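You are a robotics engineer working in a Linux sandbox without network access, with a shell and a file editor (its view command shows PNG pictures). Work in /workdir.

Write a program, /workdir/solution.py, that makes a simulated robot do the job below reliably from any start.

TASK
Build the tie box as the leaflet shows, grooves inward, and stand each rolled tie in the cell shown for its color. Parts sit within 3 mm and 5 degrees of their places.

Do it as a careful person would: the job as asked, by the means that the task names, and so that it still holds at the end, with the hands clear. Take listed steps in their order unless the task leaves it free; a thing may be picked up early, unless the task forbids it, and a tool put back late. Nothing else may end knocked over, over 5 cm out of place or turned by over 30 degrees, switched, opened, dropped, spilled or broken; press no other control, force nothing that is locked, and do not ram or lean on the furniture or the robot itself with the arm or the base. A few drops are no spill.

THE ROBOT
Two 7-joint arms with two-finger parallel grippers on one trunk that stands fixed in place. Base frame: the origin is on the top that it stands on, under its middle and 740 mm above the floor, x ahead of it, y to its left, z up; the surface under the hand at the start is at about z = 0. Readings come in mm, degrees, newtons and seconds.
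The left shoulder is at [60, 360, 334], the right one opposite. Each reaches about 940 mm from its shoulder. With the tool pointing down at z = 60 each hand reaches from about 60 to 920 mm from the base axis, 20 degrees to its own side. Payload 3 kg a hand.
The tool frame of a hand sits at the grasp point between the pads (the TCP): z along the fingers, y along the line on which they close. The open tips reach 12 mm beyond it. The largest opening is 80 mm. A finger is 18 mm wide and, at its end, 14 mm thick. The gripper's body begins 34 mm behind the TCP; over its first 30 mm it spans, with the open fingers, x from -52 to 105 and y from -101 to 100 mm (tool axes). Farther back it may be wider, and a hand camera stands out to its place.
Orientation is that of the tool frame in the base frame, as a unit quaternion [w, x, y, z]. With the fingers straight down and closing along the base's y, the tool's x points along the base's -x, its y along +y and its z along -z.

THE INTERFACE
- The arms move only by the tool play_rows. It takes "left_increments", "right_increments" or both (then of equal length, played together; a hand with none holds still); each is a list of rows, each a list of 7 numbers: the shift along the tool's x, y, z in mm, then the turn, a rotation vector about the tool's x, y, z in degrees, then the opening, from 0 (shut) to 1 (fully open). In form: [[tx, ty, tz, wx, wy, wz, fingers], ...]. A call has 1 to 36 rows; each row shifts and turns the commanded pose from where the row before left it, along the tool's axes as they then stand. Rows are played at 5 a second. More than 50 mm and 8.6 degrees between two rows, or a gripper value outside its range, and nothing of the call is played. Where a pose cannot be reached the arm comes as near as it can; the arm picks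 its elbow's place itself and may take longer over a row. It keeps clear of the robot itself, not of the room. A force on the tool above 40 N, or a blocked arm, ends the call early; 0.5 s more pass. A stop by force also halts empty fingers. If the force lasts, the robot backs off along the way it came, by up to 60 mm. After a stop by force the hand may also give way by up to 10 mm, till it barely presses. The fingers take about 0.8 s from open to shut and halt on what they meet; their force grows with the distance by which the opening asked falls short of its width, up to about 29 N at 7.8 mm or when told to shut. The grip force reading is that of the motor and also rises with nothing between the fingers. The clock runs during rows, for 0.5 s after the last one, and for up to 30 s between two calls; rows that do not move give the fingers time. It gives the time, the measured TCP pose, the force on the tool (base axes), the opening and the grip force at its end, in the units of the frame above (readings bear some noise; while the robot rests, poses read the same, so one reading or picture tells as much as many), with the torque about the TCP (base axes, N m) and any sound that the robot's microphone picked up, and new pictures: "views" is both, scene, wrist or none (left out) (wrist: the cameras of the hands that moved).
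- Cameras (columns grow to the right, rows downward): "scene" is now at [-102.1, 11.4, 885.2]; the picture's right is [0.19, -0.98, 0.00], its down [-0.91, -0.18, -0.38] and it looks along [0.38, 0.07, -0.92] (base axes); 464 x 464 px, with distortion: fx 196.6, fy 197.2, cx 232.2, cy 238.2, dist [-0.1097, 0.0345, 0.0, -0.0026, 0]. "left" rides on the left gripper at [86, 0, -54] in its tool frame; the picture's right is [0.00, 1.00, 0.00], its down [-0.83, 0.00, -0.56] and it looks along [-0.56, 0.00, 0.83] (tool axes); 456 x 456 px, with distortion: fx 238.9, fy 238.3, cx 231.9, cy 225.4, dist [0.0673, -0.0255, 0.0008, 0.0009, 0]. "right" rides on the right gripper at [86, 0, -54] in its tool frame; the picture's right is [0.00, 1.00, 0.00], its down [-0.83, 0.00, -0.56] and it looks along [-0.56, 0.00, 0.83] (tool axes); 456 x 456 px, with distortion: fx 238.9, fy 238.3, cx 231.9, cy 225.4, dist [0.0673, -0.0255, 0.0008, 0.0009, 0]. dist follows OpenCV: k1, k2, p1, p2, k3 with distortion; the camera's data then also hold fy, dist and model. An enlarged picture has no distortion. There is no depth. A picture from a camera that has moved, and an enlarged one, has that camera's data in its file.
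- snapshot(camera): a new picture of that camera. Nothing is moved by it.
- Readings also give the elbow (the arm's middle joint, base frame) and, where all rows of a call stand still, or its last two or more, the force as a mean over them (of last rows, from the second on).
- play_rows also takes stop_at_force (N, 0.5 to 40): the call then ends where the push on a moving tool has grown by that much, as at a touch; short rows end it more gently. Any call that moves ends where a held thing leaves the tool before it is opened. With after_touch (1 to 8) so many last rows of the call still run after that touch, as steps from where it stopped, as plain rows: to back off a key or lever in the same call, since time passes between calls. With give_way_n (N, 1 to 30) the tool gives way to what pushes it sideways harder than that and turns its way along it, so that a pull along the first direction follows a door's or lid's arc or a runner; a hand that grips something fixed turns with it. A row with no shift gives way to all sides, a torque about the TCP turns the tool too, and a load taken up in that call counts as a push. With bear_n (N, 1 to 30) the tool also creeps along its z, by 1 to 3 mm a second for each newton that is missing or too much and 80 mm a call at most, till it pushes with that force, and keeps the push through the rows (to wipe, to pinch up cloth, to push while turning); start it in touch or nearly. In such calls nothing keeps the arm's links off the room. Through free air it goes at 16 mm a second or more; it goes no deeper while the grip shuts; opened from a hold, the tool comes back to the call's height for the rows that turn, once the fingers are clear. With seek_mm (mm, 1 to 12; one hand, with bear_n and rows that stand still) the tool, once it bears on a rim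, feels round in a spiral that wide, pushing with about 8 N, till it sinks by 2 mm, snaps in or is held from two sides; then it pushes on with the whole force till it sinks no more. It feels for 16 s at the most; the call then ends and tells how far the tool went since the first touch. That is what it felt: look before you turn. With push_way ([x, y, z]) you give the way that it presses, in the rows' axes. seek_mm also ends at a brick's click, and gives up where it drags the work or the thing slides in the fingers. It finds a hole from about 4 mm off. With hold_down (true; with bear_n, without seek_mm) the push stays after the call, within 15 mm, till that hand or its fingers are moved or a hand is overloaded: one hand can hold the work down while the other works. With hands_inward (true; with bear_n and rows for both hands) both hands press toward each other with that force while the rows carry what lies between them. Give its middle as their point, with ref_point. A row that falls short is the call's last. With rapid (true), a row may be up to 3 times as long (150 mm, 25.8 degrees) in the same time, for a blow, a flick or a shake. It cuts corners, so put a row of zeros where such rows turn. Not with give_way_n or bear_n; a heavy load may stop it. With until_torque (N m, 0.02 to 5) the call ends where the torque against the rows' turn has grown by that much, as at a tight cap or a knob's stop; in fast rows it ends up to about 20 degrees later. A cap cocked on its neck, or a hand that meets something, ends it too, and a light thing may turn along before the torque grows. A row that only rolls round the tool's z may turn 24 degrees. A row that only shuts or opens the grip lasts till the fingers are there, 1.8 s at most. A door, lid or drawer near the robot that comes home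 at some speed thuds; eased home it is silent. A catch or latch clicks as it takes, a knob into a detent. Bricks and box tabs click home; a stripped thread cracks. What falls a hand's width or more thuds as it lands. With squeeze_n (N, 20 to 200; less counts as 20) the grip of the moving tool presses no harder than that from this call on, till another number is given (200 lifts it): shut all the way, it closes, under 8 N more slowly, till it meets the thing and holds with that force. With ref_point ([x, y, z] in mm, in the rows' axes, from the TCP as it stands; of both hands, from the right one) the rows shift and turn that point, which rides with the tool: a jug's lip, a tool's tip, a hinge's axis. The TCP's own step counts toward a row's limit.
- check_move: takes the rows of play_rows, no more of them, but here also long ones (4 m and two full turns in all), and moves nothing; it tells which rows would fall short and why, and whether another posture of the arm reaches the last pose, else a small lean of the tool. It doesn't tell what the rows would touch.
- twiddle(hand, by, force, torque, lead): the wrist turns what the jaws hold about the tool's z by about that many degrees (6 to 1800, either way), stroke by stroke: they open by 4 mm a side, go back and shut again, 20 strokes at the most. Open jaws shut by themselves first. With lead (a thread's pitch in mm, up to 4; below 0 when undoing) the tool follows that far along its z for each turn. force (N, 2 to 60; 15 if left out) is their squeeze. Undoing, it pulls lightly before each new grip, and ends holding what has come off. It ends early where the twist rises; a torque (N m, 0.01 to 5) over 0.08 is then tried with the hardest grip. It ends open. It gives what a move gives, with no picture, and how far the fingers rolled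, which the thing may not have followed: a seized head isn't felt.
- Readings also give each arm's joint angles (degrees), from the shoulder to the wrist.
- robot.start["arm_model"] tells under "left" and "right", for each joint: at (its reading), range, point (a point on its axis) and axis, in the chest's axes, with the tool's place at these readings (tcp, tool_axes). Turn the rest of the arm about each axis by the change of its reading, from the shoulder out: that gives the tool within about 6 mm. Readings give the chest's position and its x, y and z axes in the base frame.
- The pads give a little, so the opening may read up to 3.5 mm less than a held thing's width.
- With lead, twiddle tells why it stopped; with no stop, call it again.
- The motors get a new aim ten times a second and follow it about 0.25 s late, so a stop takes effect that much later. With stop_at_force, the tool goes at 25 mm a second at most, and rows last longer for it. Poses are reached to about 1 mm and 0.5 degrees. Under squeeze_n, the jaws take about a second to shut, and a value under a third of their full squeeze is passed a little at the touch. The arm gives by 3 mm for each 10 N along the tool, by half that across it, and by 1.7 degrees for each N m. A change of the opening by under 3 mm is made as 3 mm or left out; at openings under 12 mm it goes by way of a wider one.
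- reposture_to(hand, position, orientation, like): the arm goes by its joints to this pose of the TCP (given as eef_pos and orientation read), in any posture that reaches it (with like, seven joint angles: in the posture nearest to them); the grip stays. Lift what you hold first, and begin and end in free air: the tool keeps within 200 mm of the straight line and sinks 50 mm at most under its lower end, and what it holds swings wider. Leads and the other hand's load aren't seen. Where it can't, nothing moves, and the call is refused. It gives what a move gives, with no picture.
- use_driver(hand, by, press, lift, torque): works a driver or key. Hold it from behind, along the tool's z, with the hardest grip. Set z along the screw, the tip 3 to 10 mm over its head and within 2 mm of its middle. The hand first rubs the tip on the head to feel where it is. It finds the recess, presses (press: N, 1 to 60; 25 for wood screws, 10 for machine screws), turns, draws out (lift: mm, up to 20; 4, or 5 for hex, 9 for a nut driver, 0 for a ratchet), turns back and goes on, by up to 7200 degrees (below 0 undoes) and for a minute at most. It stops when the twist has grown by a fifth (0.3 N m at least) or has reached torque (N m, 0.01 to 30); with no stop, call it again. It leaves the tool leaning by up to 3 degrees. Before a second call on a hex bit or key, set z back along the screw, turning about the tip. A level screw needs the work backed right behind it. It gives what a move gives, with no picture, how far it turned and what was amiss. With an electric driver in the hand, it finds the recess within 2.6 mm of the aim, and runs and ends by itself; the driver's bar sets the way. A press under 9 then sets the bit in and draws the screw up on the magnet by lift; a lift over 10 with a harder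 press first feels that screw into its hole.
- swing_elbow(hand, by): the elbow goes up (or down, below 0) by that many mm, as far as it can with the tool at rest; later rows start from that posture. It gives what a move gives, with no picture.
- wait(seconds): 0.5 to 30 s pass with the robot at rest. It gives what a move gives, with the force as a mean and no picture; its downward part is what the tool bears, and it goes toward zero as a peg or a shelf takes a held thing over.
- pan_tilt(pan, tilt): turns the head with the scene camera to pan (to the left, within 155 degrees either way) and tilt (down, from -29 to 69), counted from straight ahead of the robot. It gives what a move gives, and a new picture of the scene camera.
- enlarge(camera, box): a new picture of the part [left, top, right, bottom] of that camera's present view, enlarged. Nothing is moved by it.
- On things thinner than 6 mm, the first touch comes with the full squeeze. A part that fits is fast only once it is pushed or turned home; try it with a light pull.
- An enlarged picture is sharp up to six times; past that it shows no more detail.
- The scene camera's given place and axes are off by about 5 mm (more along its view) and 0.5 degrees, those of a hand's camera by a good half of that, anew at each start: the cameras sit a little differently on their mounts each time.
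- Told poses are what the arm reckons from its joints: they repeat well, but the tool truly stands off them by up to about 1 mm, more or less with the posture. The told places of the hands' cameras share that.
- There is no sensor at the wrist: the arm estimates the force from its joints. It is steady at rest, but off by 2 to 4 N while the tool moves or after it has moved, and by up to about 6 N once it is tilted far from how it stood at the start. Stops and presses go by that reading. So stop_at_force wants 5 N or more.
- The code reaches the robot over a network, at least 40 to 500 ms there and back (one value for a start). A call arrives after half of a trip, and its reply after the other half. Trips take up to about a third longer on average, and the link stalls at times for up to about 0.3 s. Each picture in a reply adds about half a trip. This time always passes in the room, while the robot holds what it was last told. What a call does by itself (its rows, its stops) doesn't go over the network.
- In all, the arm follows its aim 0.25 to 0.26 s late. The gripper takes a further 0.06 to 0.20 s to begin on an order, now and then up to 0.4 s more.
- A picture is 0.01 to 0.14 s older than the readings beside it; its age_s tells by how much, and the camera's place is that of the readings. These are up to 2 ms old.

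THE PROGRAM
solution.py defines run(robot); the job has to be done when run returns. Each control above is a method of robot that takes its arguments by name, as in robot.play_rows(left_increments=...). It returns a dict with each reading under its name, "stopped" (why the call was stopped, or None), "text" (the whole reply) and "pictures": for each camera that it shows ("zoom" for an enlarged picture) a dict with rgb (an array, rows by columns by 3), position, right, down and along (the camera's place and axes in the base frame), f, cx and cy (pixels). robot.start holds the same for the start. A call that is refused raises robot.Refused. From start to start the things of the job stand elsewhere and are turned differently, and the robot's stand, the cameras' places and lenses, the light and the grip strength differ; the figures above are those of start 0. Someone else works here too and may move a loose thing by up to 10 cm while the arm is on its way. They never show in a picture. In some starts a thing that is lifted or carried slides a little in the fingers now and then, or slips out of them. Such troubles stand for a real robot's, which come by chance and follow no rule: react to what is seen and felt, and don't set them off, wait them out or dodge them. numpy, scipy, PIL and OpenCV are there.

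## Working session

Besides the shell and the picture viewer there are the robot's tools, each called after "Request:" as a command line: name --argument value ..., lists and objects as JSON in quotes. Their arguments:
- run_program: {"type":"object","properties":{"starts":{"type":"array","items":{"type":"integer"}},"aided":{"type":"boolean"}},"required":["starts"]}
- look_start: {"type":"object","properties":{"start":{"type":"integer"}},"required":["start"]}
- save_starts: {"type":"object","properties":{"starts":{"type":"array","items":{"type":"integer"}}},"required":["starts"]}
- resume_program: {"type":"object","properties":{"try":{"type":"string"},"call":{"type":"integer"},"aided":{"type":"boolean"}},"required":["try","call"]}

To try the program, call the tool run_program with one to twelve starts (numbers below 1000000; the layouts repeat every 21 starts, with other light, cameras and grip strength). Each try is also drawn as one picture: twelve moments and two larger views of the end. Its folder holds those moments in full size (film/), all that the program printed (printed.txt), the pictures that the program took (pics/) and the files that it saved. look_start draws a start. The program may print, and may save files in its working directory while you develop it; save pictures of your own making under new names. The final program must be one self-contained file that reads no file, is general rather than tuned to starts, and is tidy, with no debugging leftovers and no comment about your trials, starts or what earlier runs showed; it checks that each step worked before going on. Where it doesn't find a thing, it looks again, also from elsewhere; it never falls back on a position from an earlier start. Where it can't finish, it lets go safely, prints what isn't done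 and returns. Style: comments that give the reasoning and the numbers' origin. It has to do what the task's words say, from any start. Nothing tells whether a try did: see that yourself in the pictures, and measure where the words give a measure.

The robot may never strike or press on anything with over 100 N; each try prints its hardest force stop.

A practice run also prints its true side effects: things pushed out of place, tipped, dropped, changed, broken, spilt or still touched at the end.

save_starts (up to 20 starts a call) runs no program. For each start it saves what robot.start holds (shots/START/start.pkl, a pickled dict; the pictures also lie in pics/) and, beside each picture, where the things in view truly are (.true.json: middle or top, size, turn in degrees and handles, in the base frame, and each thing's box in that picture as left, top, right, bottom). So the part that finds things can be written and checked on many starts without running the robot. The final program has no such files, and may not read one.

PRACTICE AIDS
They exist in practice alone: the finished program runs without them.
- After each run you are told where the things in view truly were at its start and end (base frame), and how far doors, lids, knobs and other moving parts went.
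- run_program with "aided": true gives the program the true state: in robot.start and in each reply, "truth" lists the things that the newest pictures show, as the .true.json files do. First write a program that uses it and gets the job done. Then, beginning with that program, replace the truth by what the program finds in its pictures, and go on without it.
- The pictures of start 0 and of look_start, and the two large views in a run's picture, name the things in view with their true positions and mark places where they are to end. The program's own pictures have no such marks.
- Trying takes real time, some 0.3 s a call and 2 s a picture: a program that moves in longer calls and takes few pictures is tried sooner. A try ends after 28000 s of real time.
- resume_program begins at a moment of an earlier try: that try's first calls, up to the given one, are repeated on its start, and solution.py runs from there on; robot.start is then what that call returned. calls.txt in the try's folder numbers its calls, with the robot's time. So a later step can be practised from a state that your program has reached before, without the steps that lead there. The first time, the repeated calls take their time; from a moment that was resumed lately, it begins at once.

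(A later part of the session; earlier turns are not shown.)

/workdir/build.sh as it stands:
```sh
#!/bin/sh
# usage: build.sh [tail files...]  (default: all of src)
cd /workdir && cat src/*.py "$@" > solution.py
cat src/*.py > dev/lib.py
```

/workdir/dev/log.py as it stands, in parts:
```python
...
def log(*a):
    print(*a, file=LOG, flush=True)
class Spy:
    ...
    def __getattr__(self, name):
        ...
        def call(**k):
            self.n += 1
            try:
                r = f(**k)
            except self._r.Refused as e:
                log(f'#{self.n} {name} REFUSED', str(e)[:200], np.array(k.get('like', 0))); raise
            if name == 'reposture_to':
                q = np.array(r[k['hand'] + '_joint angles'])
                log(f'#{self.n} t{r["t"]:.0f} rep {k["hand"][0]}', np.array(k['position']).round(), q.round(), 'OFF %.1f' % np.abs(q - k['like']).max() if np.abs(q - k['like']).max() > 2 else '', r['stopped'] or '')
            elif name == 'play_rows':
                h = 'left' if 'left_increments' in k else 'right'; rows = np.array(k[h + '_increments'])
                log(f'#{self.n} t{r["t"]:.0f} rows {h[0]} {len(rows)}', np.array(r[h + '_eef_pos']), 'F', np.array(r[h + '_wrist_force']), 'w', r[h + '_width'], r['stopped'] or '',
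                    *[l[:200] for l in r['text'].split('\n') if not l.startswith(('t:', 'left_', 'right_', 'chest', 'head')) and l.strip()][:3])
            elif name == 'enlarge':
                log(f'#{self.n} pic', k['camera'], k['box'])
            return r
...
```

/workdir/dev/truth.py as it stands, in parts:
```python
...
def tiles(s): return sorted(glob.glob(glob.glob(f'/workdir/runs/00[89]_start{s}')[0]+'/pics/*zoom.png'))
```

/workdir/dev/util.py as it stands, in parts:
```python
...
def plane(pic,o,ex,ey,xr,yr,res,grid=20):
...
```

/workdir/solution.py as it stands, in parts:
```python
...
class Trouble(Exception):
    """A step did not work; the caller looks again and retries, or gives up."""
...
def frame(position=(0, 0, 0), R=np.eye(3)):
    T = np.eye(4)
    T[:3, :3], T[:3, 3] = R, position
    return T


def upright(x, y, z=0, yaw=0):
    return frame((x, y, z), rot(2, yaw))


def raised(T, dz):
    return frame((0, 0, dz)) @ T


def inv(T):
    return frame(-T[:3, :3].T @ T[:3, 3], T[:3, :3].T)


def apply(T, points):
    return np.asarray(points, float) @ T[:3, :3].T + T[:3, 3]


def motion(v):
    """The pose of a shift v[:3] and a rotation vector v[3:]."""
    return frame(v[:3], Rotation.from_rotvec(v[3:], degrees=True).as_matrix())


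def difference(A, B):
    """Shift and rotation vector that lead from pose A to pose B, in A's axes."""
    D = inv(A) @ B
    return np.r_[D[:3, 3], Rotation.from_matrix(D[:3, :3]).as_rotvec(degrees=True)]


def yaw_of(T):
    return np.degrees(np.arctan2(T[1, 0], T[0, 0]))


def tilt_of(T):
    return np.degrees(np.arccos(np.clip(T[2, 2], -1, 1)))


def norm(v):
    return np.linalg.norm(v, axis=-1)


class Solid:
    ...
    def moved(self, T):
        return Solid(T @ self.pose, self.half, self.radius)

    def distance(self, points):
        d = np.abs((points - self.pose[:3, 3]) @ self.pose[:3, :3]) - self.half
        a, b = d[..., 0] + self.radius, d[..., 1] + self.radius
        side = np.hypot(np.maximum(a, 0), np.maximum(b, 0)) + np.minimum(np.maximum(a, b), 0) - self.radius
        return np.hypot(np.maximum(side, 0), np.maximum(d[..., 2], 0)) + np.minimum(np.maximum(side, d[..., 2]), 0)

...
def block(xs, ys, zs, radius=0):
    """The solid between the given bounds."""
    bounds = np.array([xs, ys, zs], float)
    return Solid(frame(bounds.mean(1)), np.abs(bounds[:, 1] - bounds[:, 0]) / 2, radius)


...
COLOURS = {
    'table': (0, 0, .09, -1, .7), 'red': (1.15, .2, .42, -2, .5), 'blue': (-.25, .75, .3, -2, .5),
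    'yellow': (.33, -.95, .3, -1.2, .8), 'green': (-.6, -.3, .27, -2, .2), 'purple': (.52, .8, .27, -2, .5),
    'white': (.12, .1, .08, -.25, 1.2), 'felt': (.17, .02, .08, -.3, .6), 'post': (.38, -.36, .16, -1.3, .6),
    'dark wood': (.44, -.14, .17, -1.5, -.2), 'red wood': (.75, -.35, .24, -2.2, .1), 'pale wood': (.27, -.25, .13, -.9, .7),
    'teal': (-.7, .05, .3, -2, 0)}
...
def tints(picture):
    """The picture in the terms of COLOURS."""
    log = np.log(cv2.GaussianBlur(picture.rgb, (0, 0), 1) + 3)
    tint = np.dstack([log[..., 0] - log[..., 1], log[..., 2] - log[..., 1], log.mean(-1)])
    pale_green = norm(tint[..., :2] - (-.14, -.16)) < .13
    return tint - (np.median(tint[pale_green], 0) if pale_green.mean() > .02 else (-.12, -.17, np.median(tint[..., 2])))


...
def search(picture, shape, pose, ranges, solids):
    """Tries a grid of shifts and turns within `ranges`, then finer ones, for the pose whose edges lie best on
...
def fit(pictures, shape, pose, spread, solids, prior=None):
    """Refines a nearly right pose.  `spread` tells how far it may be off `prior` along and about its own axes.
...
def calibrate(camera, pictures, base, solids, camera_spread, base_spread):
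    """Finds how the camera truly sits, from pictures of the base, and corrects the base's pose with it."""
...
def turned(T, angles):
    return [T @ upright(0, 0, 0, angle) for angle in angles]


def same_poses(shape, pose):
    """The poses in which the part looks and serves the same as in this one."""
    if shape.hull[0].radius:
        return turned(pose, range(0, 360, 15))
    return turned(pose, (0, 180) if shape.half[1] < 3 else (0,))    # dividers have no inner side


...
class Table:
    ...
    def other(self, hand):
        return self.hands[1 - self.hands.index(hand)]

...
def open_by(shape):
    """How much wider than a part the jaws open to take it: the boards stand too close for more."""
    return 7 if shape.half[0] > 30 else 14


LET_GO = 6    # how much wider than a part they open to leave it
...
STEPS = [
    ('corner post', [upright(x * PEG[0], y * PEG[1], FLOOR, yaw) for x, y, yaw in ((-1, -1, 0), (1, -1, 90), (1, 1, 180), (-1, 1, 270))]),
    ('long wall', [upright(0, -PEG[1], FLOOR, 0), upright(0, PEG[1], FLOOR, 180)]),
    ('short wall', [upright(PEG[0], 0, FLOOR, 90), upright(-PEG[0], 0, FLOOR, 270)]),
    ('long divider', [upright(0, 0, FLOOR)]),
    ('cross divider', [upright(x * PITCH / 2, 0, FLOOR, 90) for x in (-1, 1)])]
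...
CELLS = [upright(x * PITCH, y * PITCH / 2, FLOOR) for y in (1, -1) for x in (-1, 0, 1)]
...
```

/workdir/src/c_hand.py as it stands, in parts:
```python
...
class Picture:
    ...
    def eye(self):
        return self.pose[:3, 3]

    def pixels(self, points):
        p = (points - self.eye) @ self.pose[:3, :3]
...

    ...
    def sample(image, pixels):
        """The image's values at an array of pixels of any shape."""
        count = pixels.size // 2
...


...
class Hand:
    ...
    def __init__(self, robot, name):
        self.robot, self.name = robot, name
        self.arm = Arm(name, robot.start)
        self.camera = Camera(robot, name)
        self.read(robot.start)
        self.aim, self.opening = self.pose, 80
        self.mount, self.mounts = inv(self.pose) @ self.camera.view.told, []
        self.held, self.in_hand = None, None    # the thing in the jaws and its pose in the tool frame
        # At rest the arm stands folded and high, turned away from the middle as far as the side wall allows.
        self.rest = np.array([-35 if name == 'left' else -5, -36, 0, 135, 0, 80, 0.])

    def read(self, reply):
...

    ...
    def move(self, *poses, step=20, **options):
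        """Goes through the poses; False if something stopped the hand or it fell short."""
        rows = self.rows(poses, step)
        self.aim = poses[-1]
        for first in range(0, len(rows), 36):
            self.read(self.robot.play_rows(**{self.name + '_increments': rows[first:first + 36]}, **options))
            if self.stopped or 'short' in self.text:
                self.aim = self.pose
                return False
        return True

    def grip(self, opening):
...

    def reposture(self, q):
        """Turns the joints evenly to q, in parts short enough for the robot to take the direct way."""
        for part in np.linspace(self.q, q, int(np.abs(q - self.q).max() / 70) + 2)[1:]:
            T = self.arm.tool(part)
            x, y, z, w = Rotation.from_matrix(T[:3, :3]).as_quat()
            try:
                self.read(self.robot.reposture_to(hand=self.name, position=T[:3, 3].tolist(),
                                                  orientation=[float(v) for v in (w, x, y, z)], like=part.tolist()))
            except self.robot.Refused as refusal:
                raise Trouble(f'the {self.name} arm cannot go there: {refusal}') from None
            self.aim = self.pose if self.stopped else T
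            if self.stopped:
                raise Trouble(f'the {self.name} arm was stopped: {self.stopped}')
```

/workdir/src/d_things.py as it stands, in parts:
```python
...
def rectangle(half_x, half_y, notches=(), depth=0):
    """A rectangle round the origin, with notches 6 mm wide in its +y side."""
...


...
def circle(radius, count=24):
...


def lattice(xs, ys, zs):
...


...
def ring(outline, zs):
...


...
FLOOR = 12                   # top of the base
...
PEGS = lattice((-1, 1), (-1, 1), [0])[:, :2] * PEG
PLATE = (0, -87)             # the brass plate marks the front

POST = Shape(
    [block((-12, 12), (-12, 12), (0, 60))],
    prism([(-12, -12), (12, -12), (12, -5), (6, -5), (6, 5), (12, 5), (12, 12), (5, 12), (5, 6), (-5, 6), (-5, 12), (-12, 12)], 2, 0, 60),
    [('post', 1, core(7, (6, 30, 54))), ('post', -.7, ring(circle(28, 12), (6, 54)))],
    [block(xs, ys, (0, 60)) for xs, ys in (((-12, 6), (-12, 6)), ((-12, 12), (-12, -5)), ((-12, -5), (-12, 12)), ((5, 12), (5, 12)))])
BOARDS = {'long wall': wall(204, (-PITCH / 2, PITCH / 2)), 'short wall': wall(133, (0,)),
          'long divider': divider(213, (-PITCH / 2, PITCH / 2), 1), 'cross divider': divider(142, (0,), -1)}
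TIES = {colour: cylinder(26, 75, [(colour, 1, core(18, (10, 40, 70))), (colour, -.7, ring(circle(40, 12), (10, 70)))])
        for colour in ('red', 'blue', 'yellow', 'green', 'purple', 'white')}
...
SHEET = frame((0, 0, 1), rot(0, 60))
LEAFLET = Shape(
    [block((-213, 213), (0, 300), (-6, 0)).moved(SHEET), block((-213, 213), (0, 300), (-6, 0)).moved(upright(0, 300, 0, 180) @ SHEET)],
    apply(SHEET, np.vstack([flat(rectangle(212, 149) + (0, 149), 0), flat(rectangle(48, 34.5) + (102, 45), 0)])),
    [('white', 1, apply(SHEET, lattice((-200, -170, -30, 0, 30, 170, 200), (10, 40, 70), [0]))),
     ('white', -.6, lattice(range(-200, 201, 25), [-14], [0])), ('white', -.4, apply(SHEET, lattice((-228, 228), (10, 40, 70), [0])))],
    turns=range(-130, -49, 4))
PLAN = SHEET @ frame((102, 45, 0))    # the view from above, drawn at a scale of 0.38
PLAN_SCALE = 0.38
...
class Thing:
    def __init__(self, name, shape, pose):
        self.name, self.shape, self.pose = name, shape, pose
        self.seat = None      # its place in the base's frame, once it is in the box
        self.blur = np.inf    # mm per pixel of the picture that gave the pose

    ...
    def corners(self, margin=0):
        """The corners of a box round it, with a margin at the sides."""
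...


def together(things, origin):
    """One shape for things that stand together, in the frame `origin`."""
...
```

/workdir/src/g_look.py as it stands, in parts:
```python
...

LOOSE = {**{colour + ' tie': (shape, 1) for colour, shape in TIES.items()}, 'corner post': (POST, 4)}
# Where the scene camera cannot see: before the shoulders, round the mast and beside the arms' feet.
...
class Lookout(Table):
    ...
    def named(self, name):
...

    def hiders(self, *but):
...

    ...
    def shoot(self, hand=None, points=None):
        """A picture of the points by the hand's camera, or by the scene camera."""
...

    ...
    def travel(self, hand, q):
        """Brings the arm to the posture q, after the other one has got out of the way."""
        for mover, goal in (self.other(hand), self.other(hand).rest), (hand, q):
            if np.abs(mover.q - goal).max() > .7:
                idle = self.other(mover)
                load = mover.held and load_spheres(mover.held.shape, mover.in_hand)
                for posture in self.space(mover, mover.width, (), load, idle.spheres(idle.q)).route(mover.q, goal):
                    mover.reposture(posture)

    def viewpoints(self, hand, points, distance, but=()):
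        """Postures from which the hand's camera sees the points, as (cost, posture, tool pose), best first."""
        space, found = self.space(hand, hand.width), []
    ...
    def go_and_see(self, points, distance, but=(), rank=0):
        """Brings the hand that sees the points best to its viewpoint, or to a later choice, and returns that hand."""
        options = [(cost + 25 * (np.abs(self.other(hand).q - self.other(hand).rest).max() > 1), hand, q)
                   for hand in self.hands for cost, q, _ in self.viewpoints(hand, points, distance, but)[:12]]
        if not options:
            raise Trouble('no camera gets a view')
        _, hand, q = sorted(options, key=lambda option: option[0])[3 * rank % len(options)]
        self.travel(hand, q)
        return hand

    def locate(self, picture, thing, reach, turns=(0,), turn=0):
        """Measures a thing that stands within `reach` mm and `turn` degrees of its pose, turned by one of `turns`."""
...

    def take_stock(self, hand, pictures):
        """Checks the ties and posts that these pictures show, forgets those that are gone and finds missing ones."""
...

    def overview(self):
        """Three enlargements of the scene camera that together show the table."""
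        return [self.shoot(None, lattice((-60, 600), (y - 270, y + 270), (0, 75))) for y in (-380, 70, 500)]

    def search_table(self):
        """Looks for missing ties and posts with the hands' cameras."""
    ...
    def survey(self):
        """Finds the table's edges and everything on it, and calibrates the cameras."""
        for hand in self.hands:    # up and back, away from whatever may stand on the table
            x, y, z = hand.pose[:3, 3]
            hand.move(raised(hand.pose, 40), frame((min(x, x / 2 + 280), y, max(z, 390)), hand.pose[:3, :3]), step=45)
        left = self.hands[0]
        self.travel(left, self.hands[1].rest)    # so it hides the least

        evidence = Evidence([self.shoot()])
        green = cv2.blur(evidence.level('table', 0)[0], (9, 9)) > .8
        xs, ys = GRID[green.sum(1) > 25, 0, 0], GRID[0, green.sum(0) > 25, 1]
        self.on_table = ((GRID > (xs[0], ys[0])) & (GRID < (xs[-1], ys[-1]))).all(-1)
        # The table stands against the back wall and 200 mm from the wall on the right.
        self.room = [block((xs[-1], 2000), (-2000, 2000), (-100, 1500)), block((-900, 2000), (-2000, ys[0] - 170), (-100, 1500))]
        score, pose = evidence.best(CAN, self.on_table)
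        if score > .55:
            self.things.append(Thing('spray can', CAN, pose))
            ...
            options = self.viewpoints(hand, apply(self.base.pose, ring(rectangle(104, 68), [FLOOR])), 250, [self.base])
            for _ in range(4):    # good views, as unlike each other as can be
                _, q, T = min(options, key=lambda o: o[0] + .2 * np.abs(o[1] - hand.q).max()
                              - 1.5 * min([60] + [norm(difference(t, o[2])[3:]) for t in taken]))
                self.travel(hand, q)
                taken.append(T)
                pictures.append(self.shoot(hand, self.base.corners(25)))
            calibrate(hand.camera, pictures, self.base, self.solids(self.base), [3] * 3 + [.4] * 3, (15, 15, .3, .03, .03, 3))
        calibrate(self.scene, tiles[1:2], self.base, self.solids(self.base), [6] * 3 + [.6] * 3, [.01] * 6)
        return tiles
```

View /workdir/tmp/m.png

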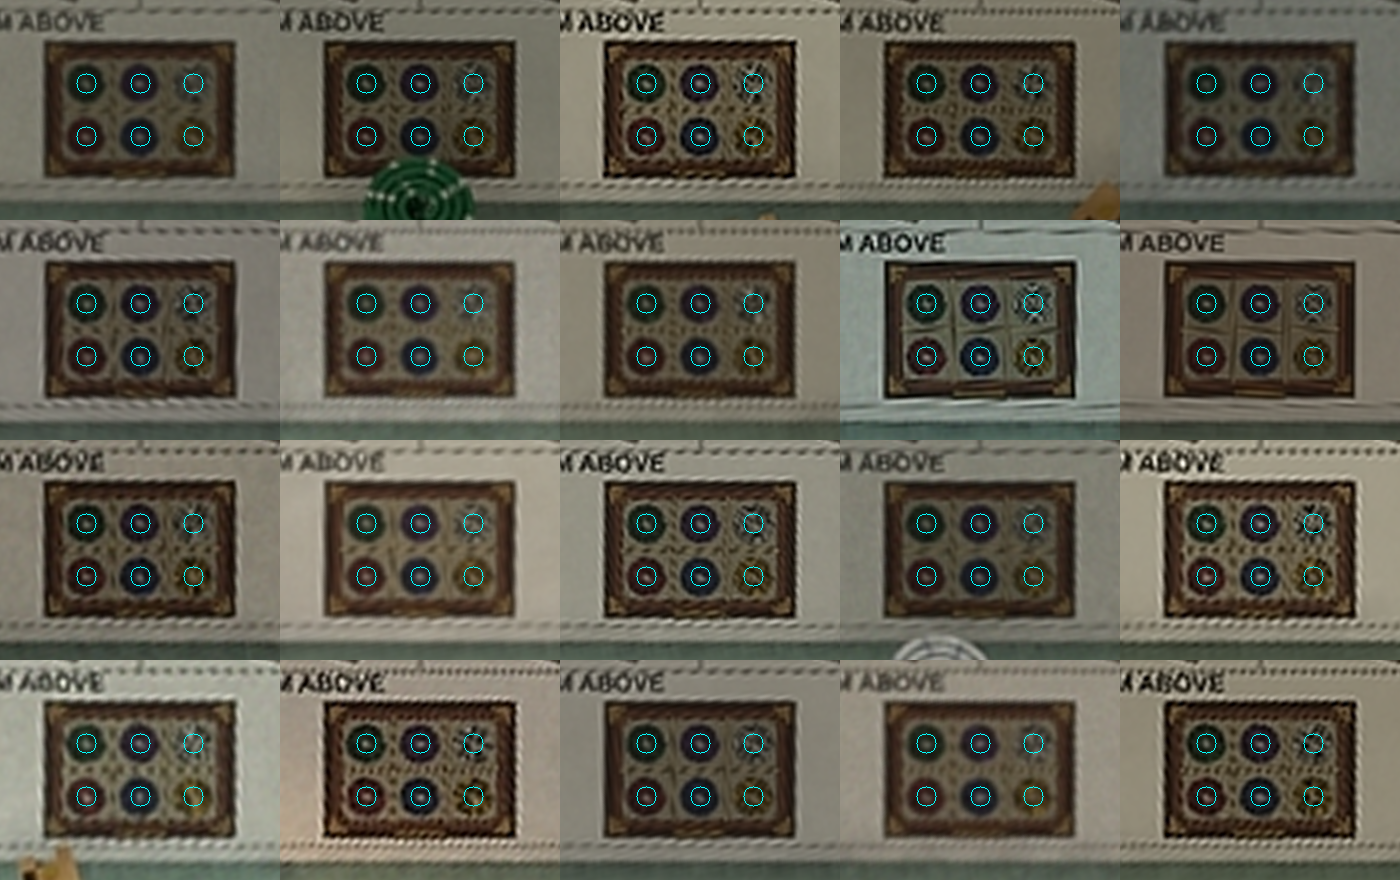

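```bash
cd /workdir && python - <<'E'
p='src/d_things.py'; s=open(p).read()
s=s.replace("""    [block((-213, 213), (0, 300), (-6, 0)).moved(SHEET), block((-213, 213), (0, 300), (-6, 0)).moved(upright(0, 300, 0, 180) @ SHEET)],
""","""    [block((-220, 220), (0, 305), (-6, 6)).moved(T @ SHEET) for T in (np.eye(4), upright(0, 300, 0, 180))],
""")
s=s.replace("""    turns=range(-130, -49, 4))""","""    [block((-213, 213), (0, 300), (-6, 0)).moved(SHEET)], range(-130, -49, 4))""")
s=s.replace("""        self.seat = None      # its place in the base's frame, once it is in the box
""","""        self.place = None     # once it is in the box: where it should be, in the base's frame
        self.seat = None      # and where it was seen to be
""")
s=s.replace("PLATE = (0, -87)             # the brass plate marks the front","PLATE = lattice(range(-28, 29, 4), [-87], [FLOOR + 1])    # the brass plate marks the front")
open(p,'w').write(s)

p='src/c_hand.py'; s=open(p).read()
s=s.replace("""        self.aim, self.opening = self.pose, 80
""","""        self.aim, self.opening, self.posture = self.pose, 80, None
""")
s=s.replace("""        self.aim = poses[-1]
        for first""","""        self.aim, self.posture = poses[-1], None
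        for first""")
a=s.index("    def reposture(self, q):")
s=s[:a]+'''    def reposture(self, q, depth=0):
        """Turns the joints evenly to q, in parts short enough for the robot to take the direct way."""
        self.posture = None
        for part in np.linspace(self.q, q, int(np.abs(q - self.q).max() / (70, 25, 8)[depth]) + 2)[1:]:
            T = self.arm.tool(part)
            x, y, z, w = Rotation.from_matrix(T[:3, :3]).as_quat()
            try:
                self.read(self.robot.reposture_to(hand=self.name, position=T[:3, 3].tolist(),
                                                  orientation=[float(v) for v in (w, x, y, z)], like=part.tolist()))
            except self.robot.Refused as refusal:
                if depth == 2:
                    raise Trouble(f'the {self.name} arm cannot go there: {refusal}') from None
                self.reposture(part, depth + 1)
            self.aim = self.pose if self.stopped else T
            if self.stopped:
                raise Trouble(f'the {self.name} arm was stopped: {self.stopped}')

    def settle(self):
        """Lets the arm come to rest, since a picture is older than the pose that is told with it."""
        self.read(self.robot.wait(seconds=.7))
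'''
open(p,'w').write(s)

p='src/g_look.py'; s=open(p).read()
s=s.replace("""            if np.abs(mover.q - goal).max() > .7:
""","""            if mover.posture is not goal:
""")
s=s.replace("""                    mover.reposture(posture)
""","""                    mover.reposture(posture)
                mover.posture = goal
                mover.settle()
""")
s=s.replace("25 * (np.abs(self.other(hand).q - self.other(hand).rest).max() > 1)","25 * (self.other(hand).posture is not self.other(hand).rest)")
s=s.replace("""        calibrate(self.scene, tiles[1:2], self.base, self.solids(self.base), [6] * 3 + [.6] * 3, [.01] * 6)
        return tiles
""","""        # Brass reflects less blue than the wood does on the far side.
        blues = [np.mean([picture.sample(tints(picture), picture.pixels(apply(pose, PLATE)))[:, 1] for picture in pictures])
                 for pose in turned(self.base.pose, (0, 180))]
        self.base.pose = turned(self.base.pose, (0, 180))[np.argmin(blues)]
        calibrate(self.scene, tiles[1:2], self.base, self.solids(self.base), [6] * 3 + [.6] * 3, [.01] * 6)

        hand = self.go_and_see(self.rack.corners(), 330, self.racked() + [self.rack])
        self.find_rack(self.shoot(hand, self.rack.corners(30)), 26, 6)
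        self.take_stock(None, self.overview())
        self.search_table()

    def racked(self):
        return [thing for thing in self.things if thing.name in BOARDS and thing.seat is None
                and self.rack.solids[0].distance(thing.pose[:3, 3]) < 0]

    def find_rack(self, picture, reach, turn):
        boards = self.racked()
        shape, solids = together(boards, self.rack.pose), self.hiders(*boards)
        pose = search(picture, shape, self.rack.pose, (reach, reach, 0, 0, 0, turn), solids)[1]
        pose, share, _ = fit([picture], shape, pose, (5, 5, 0, 0, 0, 2), solids)
        log('rack', share, difference(self.rack.pose, pose))  #D
        shift = pose @ inv(self.rack.pose)
        for thing in boards + [self.rack]:
            thing.pose = shift @ thing.pose

    def read_leaflet(self):
        \"\"\"The colours that the leaflet's view from above shows in the cells.\"\"\"
        spots = np.array([PLAN_SCALE * ring(circle(16, 12) + cell[:2, 3], [0]) for cell in CELLS])
        known = np.array([COLOURS[colour][:2] for colour in TIES])
        known -= known.mean(0)
        for attempt in range(4):
            plan = self.leaflet.pose @ PLAN
            hand = self.go_and_see(apply(plan, spots.mean(1)), 260, [self.leaflet], attempt - 1) if attempt else self.park()
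            picture = self.shoot(hand, apply(plan, lattice((-130, 130), (-70, 70), [0])))
            solids = self.hiders(self.leaflet)
            pose = search(picture, LEAFLET, self.leaflet.pose, (20, 20, 0, 0, 0, 4), solids)[1]
            pose, share, _ = fit([picture], LEAFLET, pose, (8, 8, 6, 1, 1, 3), solids)
            seen = np.median(picture.sample(tints(picture), picture.pixels(apply(pose @ PLAN, spots)))[..., :2], 1)
            seen -= seen.mean(0)    # print is paler than silk, so only the pattern of the colours is compared
            order = linear_sum_assignment(-seen @ known.T)[1]
            log('leaflet', share, (seen * known[order]).sum() / norm(seen.ravel()) / norm(known.ravel()), order, difference(self.leaflet.pose, pose))  #D
            if share > .6 and (seen * known[order]).sum() > .9 * norm(seen.ravel()) * norm(known.ravel()):
                return [list(TIES)[i] for i in order]
        raise Trouble('cannot read the leaflet')
""")
s=s.replace("""    def overview(self):
        \"\"\"Three enlargements of the scene camera that together show the table.\"\"\"
""","""    def park(self):
        \"\"\"Brings both arms to where they hide the least from the scene camera.\"\"\"
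        self.travel(self.hands[0], self.hands[1].rest)

    def overview(self):
        \"\"\"Three enlargements of the scene camera that together show the table.\"\"\"
        self.park()
""")
s=s.replace("""        left = self.hands[0]
        self.travel(left, self.hands[1].rest)    # so it hides the least

""","""        self.park()
""")
open(p,'w').write(s)
E
cat > src/h_build.py <<'E'


# ---------------------------------------------------------------------------------------------- building

def level(T, z=0):
    return upright(T[0, 3], T[1, 3], z, yaw_of(T))


def rim_of(shape):
    """How far above its place a part's foot meets what it goes into: peg, posts or walls."""
    return 20 if shape is POST else 60 if shape.half[1] == 4.5 else 50


def ends_of(shape):
    return lattice((-shape.half[0], shape.half[0]), [0], [0])


class Builder(Lookout):
    def seated(self):
        return [thing for thing in self.things if thing.seat is not None]

    def put_base(self, pose):
        self.base.pose = pose
        for thing in self.seated():
            thing.pose = pose @ thing.seat

    def find_box(self, pictures, reach=0):
        """Measures the base with all that is built on it as one piece; tells whether that worked."""
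        parts = [self.base] + [thing for thing in self.seated() if not thing.shape.hull[0].radius]
        shape, solids, pose = together(parts, self.base.pose), self.hiders(*parts), self.base.pose
        if reach:
            pose = search(pictures[0], shape, level(pose), (reach, reach, 0, 0, 0, reach / 3), solids)[1]
        # Height and tilt are left as free as the arm's told pose is unsure.
        pose, share, length = fit(pictures, shape, pose, (3, 3, .4, .08, .08, .5), solids, level(pose))
        log('  box %.2f %d' % (share, length), difference(self.base.pose, pose), 'z %.2f tilt %.2f' % (pose[2, 3], tilt_of(pose)))  #D
        if share > .5:
            self.put_base(pose)
        return share > .5

    def find_load(self, hand, picture, reach=0):
        """Measures how the held part lies between the pads, which leave it free to slide and turn in their plane."""
        thing, across = hand.held, np.abs(hand.in_hand[1, :3]).round()
        pose, solids = hand.pose @ hand.in_hand, self.hiders(thing)
        if reach:
            pose = search(picture, thing.shape, pose, np.r_[reach * (1 - across), reach * across], solids)[1]
        pose, share, length = fit([picture], thing.shape, pose, np.r_[np.where(across, .3, 3), np.where(across, 3, .1)], solids,
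                                  hand.pose @ self.between_pads(inv(hand.pose) @ pose))
        log('  load %.2f %d' % (share, length), difference(hand.in_hand, inv(hand.pose) @ pose), 'off pads', difference(self.between_pads(inv(hand.pose) @ pose), inv(hand.pose) @ pose))  #D
        if share > .5:
            hand.in_hand = inv(hand.pose) @ pose
        return share > .5

    @staticmethod
    def between_pads(T):
        """The nearest pose to T, in the tool frame, in which a part lies flat and midway between the pads."""
        across = T[:3, :3] @ T[1, :3].round()
        return frame(T[:3, 3] * (1, 0, 1), Rotation.from_rotvec(np.cross(across, (0, 1, 0))).as_matrix() @ T[:3, :3])

    def inspect(self):
        """Measures each part of the box from above."""
        box = [self.base] + self.seated()
        hand = self.go_and_see(apply(self.base.pose, ring(PEGS, (FLOOR, 72))), 270, box)
        picture = self.shoot(hand, apply(self.base.pose, ring(rectangle(140, 105), (0, 72))))
        if not self.find_box([picture], 6):
            raise Trouble('the box is not where it was')
        for thing in self.seated():
            self.find_seat(thing, [picture])
        self.put_base(level(self.base.pose))

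    def find_seat(self, thing, pictures):
        pose, share, length = fit(pictures, thing.shape, thing.pose, (1, 1, .3, .3, .3, 1), self.hiders(thing))
        thing.pose, thing.seat = pose, inv(self.base.pose) @ pose
        log('  seat', thing.name, '%.2f %d' % (share, length), difference(thing.place, thing.seat))  #D
        return share

    def fitted(self, shape, place):
        """Where a part fits best, given how the parts that it goes into really stand."""
        if shape is POST:    # outward within its play, which leaves the walls more room
            return place @ frame((-.25, -.25, 0))
        if shape.hull[0].radius:
            return place
        ends = apply(place, ends_of(shape) + (0, 0, 50))
        for end in ends:
            holder = min(self.seated(), key=lambda thing: thing.shape.hull[0].moved(thing.place).distance(end))
            end[:] = apply(holder.seat @ inv(holder.place), end)
        return upright(*ends.mean(0)[:2], FLOOR, np.degrees(np.arctan2(*(ends[1] - ends[0])[1::-1])))

    def take(self, thing, move):
        """Picks a part up as planned; False if it turns out to stand so that the plan no longer holds."""
        hand, shape = move.hand, thing.shape
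        hand.grip(2 * shape.half[1] + open_by(shape))
        self.travel(hand, move.pick[0])
        before = thing.pose
        if thing in self.racked():
            self.find_rack(self.shoot(hand), 4, 1)
        else:
            self.take_stock(hand, [self.shoot(hand)])
            if thing not in self.things:
                return False
        picture = self.shoot(hand, thing.corners(12))
        thing.pose, share, length = self.locate(picture, thing, 4, turn=0 if shape.hull[0].radius else 3 if shape is POST else 1)
        log('found', thing.name, '%.2f %d' % (share, length), difference(before, thing.pose))  #D
        source = min(same_poses(shape, thing.pose), key=lambda pose: norm(difference(move.source, pose)[3:]))
        off = difference(move.source, source)
        if norm(off[:3]) > 15 or norm(off[3:]) > 8:
            return False
        grasp = source @ move.grip
        above = frame((move.pick[1] - move.source @ move.grip)[:3, 3]) @ grasp
        hand.move(above)
        if not hand.move(grasp, stop_at_force=8):
            hand.move(above)
            raise Trouble(f'the fingers met something beside the {thing.name}')
        hand.grip(0)
        log('gripped', hand.width, difference(grasp, hand.pose), hand.force)  #D
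        if abs(hand.width - 2 * shape.half[1] + 1) > 3:
            hand.grip(2 * shape.half[1] + open_by(shape))
            hand.move(above)
            raise Trouble(f'the fingers did not close on the {thing.name}')
        self.things.remove(thing)
        hand.held, hand.in_hand = thing, self.between_pads(inv(hand.pose) @ source)
        hand.move(above)
        return True

    def watch(self, hand, reach=0):
        """Measures the held part and the box in one picture, so that errors of the arm and camera cancel."""
        picture = self.shoot(hand)
        if not (self.find_load(hand, picture, reach) and self.find_box([picture], reach)):
            raise Trouble(f'lost sight of the {hand.held.name} or the box')

    def steer(self, hand, seat, tolerance):
        """Brings the held part to that pose in the base's frame; the joints stick, so it takes several steps."""
        for _ in range(8):
            error = difference(hand.pose, self.base.pose @ seat @ inv(hand.in_hand))
            ends = ends_of(hand.held.shape)
            off = apply(inv(self.base.pose @ seat) @ hand.pose @ hand.in_hand, ends) - ends
            log('  steer', off.ravel(), error[3:])  #D
            if np.abs(off[:, :2]).max() < tolerance and np.abs(off[:, 2]).max() < .8:
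                return
            hand.move(hand.aim @ motion(error))
            self.watch(hand)

    def insert(self, hand, move, place):
        thing, shape = hand.held, hand.held.shape
        self.travel(hand, move.place[0])
        self.watch(hand, 4)
        seat = min(same_poses(shape, self.fitted(shape, place)), key=lambda pose: norm(difference(move.target, self.base.pose @ pose)[3:]))
        rim = rim_of(shape)

        def tool(height):
            return self.base.pose @ raised(seat, height) @ inv(hand.in_hand)

        hand.move(tool(rim + 6))
        self.watch(hand)
        self.steer(hand, raised(seat, rim + 2.5), .2 if shape.half[0] > 30 else .4 if shape is POST else 1)
        start = hand.aim
        for depth in 6, 12, rim / 2 + 6, rim - 2, rim + 3:
            hand.move(raised(start, -depth), stop_at_force=8)
            self.watch(hand, 3)
            log('depth', depth, hand.force, hand.stopped, difference(self.base.pose @ seat, hand.pose @ hand.in_hand))  #D
            if hand.stopped:
                break
        thing.pose = hand.pose @ hand.in_hand
        thing.place, thing.seat = min(same_poses(shape, place), key=lambda pose: norm(difference(seat, pose)[3:])), seat
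        self.things.append(thing)
        hand.held = None
        hand.grip(2 * shape.half[1] + LET_GO)
        hand.move(frame((move.place[1] - move.target @ move.grip)[:3, 3]) @ hand.aim)
        picture = self.shoot(hand)
        self.put_base(self.base.pose)
        self.find_box([picture], 2)
        self.find_seat(thing, [picture])
        self.put_base(level(self.base.pose))

    def fill(self, name, places):
        """Puts parts of that name into the places."""
        while True:
            free = [place for place in places if not any(norm((thing.place - place)[:3, 3]) < 1 and thing.name == name for thing in self.seated())]
            if not free:
                return
            self.search_table()
            parts = [thing for thing in self.named(name) if thing.seat is None]
            moves = [self.plan(thing, [self.base.pose @ place for place in free]) for thing in parts]
            costs = np.minimum([[move.cost for move in row] for row in moves], 1e4)
            i, j = min(zip(*linear_sum_assignment(costs)), key=lambda pair: costs[pair])
            move = moves[i][j]
            if move.hand is None:
                raise Trouble(f'cannot reach a {name} or its place')
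            log('=====', name, move.hand.name, round(move.cost), 'lean %.0f' % np.degrees(np.arcsin(move.grip[2, 0])), move.grip[:3, 3], free[j][:2, 3])  #D
            if self.take(parts[i], move):
                self.insert(move.hand, move, free[j])
                if name in BOARDS or name == 'corner post' and len(free) == 1:
                    self.inspect()

    def build(self):
        self.survey()
        colours = self.read_leaflet()
        for name, places in STEPS + [(colour + ' tie', [cell]) for colour, cell in zip(colours, CELLS)]:
            self.fill(name, places)
        self.park()
E
cat > dev/main.py <<'E'


def run(robot):
    robot=Spy(robot)
    j=Builder(robot)
    try:
        j.build()
    except Exception as e:
        log(traceback.format_exc()); print('FAILED',repr(e))
E
python - <<'E'
p='/workdir/dev/log.py'; s=open(p).read()
s=s.replace("""if not l.startswith(('t:', 'left_', 'right_', 'chest', 'head'))""","""if not l.startswith(('t:', 'left', 'right', 'chest', 'head'))""")
s=s.replace("""            elif name == 'enlarge':""","""            elif name == 'wait':
                pass
            elif name == 'enlarge':""")
open(p,'w').write(s)
E
./build.sh dev/log.py dev/main.py; python -c "import solution"; python -m pyflakes solution.py 2>/dev/null | head
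```

```text
(no output)
```

Request:
run_program --starts '[2,9,17]'

```text
start 2: the program ran to its end; ended at 284 s after 206 calls; force stops 0; side effects: none; picture: runs/012_start2/film.png
truly, at the start (base frame, mm): tie box base middle [281.0, 215.0, 16.0], turned -97.0 degrees; corner post middle [419.0, 96.0, 30.0], turned 21.0 degrees; corner post middle [44.0, 165.0, 30.0], turned 89.0 degrees; corner post middle [301.0, -216.0, 30.0], turned 149.0 degrees; corner post middle [405.0, -29.0, 30.0], turned -80.0 degrees; long wall middle [360.0, 601.0, 33.0], turned -34.0 degrees; long wall middle [340.0, 571.0, 33.0], turned -34.0 degrees; long divider middle [320.0, 541.0, 31.0], turned -34.0 degrees; short wall middle [299.0, 511.0, 33.0], turned -34.0 degrees; short wall middle [279.0, 481.0, 33.0], turned -34.0 degrees; cross divider middle [259.0, 452.0, 31.0], turned -34.0 degrees; cross divider middle [239.0, 422.0, 31.0], turned -34.0 degrees; red silk tie middle [234.0, -325.0, 38.0], turned 16.0 degrees; blue silk tie middle [104.0, -47.0, 38.0], turned -120.0 degrees; yellow silk tie middle [268.0, -111.0, 38.0], turned -99.0 degrees; green silk tie middle [161.0, -160.0, 38.0], turned -88.0 degrees
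truly, at the end (base frame, mm): tie box base middle [279.0, 215.0, 16.0], turned -97.0 degrees; corner post middle [419.0, 95.0, 30.0], turned 21.0 degrees; corner post middle [194.0, 116.0, 48.0], turned -7.0 degrees; corner post middle [339.0, 98.0, 48.0], turned -7.0 degrees; corner post middle [365.0, 314.0, 48.0], turned -7.0 degrees; long wall middle [360.0, 601.0, 33.0], turned -34.0 degrees; long wall middle [340.0, 571.0, 33.0], turned -34.0 degrees; long divider middle [320.0, 541.0, 31.0], turned -34.0 degrees; short wall middle [299.0, 511.0, 33.0], turned -34.0 degrees; short wall middle [279.0, 481.0, 33.0], turned -34.0 degrees; cross divider middle [259.0, 452.0, 31.0], turned -34.0 degrees; cross divider middle [239.0, 422.0, 31.0], turned -34.0 degrees; red silk tie middle [234.0, -325.0, 38.0], turned 16.0 degrees; blue silk tie middle [104.0, -47.0, 38.0], turned -120.0 degrees; yellow silk tie middle [268.0, -111.0, 38.0], turned -99.0 degrees; green silk tie middle [161.0, -160.0, 38.0], turned -88.0 degrees
FAILED Trouble('the fingers met something beside the corner post')

start 9: the program ran to its end; ended at 342 s after 235 calls; force stops 0; side effects: none; picture: runs/012_start9/film.png
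truly, at the start (base frame, mm): tie box base middle [302.0, 27.0, 16.0], turned 5.0 degrees; corner post middle [435.0, -203.0, 30.0], turned 166.0 degrees; corner post middle [348.0, -307.0, 30.0], turned 1.0 degrees; corner post middle [234.0, -122.0, 30.0], turned -108.0 degrees; long wall middle [301.0, 388.0, 33.0], turned -25.0 degrees; long wall middle [286.0, 355.0, 33.0], turned -25.0 degrees; long divider middle [271.0, 322.0, 31.0], turned -25.0 degrees; short wall middle [256.0, 290.0, 33.0], turned -25.0 degrees; short wall middle [241.0, 257.0, 33.0], turned -25.0 degrees; cross divider middle [226.0, 224.0, 31.0], turned -25.0 degrees; cross divider middle [211.0, 191.0, 31.0], turned -25.0 degrees; red silk tie middle [497.0, -274.0, 38.0], turned 8.0 degrees; blue silk tie middle [346.0, -156.0, 38.0], turned 148.0 degrees; yellow silk tie middle [280.0, -338.0, 38.0], turned 2.0 degrees; green silk tie middle [479.0, -379.0, 38.0], turned 98.0 degrees; purple silk tie middle [51.0, -164.0, 38.0], turned -15.0 degrees
truly, at the end (base frame, mm): tie box base middle [302.0, 27.0, 16.0], turned 5.0 degrees; corner post middle [187.0, 91.0, 48.0], turned 5.0 degrees; corner post middle [200.0, -55.0, 48.0], turned 4.0 degrees; corner post middle [416.0, -37.0, 48.0], turned -85.0 degrees; long divider middle [271.0, 322.0, 31.0], turned -25.0 degrees; short wall middle [256.0, 290.0, 33.0], turned -25.0 degrees; short wall middle [241.0, 257.0, 33.0], turned -25.0 degrees; cross divider middle [226.0, 224.0, 31.0], turned -25.0 degrees; cross divider middle [211.0, 191.0, 31.0], turned -25.0 degrees; red silk tie middle [497.0, -274.0, 38.0], turned 8.0 degrees; blue silk tie middle [346.0, -156.0, 38.0], turned 148.0 degrees; yellow silk tie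 middle [280.0, -338.0, 38.0], turned 2.0 degrees; green silk tie middle [479.0, -379.0, 38.0], turned 98.0 degrees; purple silk tie middle [51.0, -164.0, 38.0], turned -15.0 degrees; white silk tie middle [441.0, -499.0, 38.0], turned 135.0 degrees; lid middle [640.0, -600.0, 190.0], turned -90.0 degrees
FAILED Trouble('the left arm cannot go there: it found no way there; nothing moved')

start 17: the program ran to its end; ended at 52 s after 37 calls; force stops 0; side effects: none; picture: runs/012_start17/film.png
truly, at the start (base frame, mm): tie box base middle [319.0, 154.0, 16.0], turned -90.0 degrees; corner post middle [187.0, -70.0, 30.0], turned 50.0 degrees; corner post middle [143.0, 26.0, 30.0], turned -178.0 degrees; corner post middle [257.0, -163.0, 30.0], turned -168.0 degrees; corner post middle [549.0, -185.0, 30.0], turned 34.0 degrees; long wall middle [362.0, 542.0, 33.0], turned -21.0 degrees; long wall middle [349.0, 508.0, 33.0], turned -21.0 degrees; long divider middle [336.0, 475.0, 31.0], turned -21.0 degrees; short wall middle [324.0, 441.0, 33.0], turned -21.0 degrees; short wall middle [311.0, 408.0, 33.0], turned -21.0 degrees; cross divider middle [298.0, 374.0, 31.0], turned -21.0 degrees; cross divider middle [285.0, 340.0, 31.0], turned -21.0 degrees; red silk tie middle [161.0, -252.0, 38.0], turned 94.0 degrees; blue silk tie middle [164.0, 92.0, 38.0], turned 31.0 degrees; yellow silk tie middle [412.0, -399.0, 38.0], turned 114.0 degrees; green silk tie middle [187.0, -378.0, 38.0], turned -2.0 degrees
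truly, at the end (base frame, mm): tie box base middle [319.0, 154.0, 16.0], turned -90.0 degrees; corner post middle [187.0, -70.0, 30.0], turned 50.0 degrees; corner post middle [143.0, 26.0, 30.0], turned -178.0 degrees; corner post middle [257.0, -163.0, 30.0], turned -168.0 degrees; corner post middle [549.0, -185.0, 30.0], turned 34.0 degrees; long wall middle [362.0, 542.0, 33.0], turned -21.0 degrees; long wall middle [349.0, 508.0, 33.0], turned -21.0 degrees; long divider middle [336.0, 475.0, 31.0], turned -21.0 degrees; short wall middle [324.0, 441.0, 33.0], turned -21.0 degrees; short wall middle [311.0, 408.0, 33.0], turned -21.0 degrees; cross divider middle [298.0, 374.0, 31.0], turned -21.0 degrees; cross divider middle [285.0, 340.0, 31.0], turned -21.0 degrees; red silk tie middle [161.0, -252.0, 38.0], turned 94.0 degrees; blue silk tie middle [164.0, 92.0, 38.0], turned 31.0 degrees; green silk tie middle [187.0, -378.0, 38.0], turned -2.0 degrees; purple silk tie middle [529.0, -104.0, 38.0], turned -47.0 degrees
FAILED Trouble('the right arm cannot go there: it found no way there; nothing moved')
```

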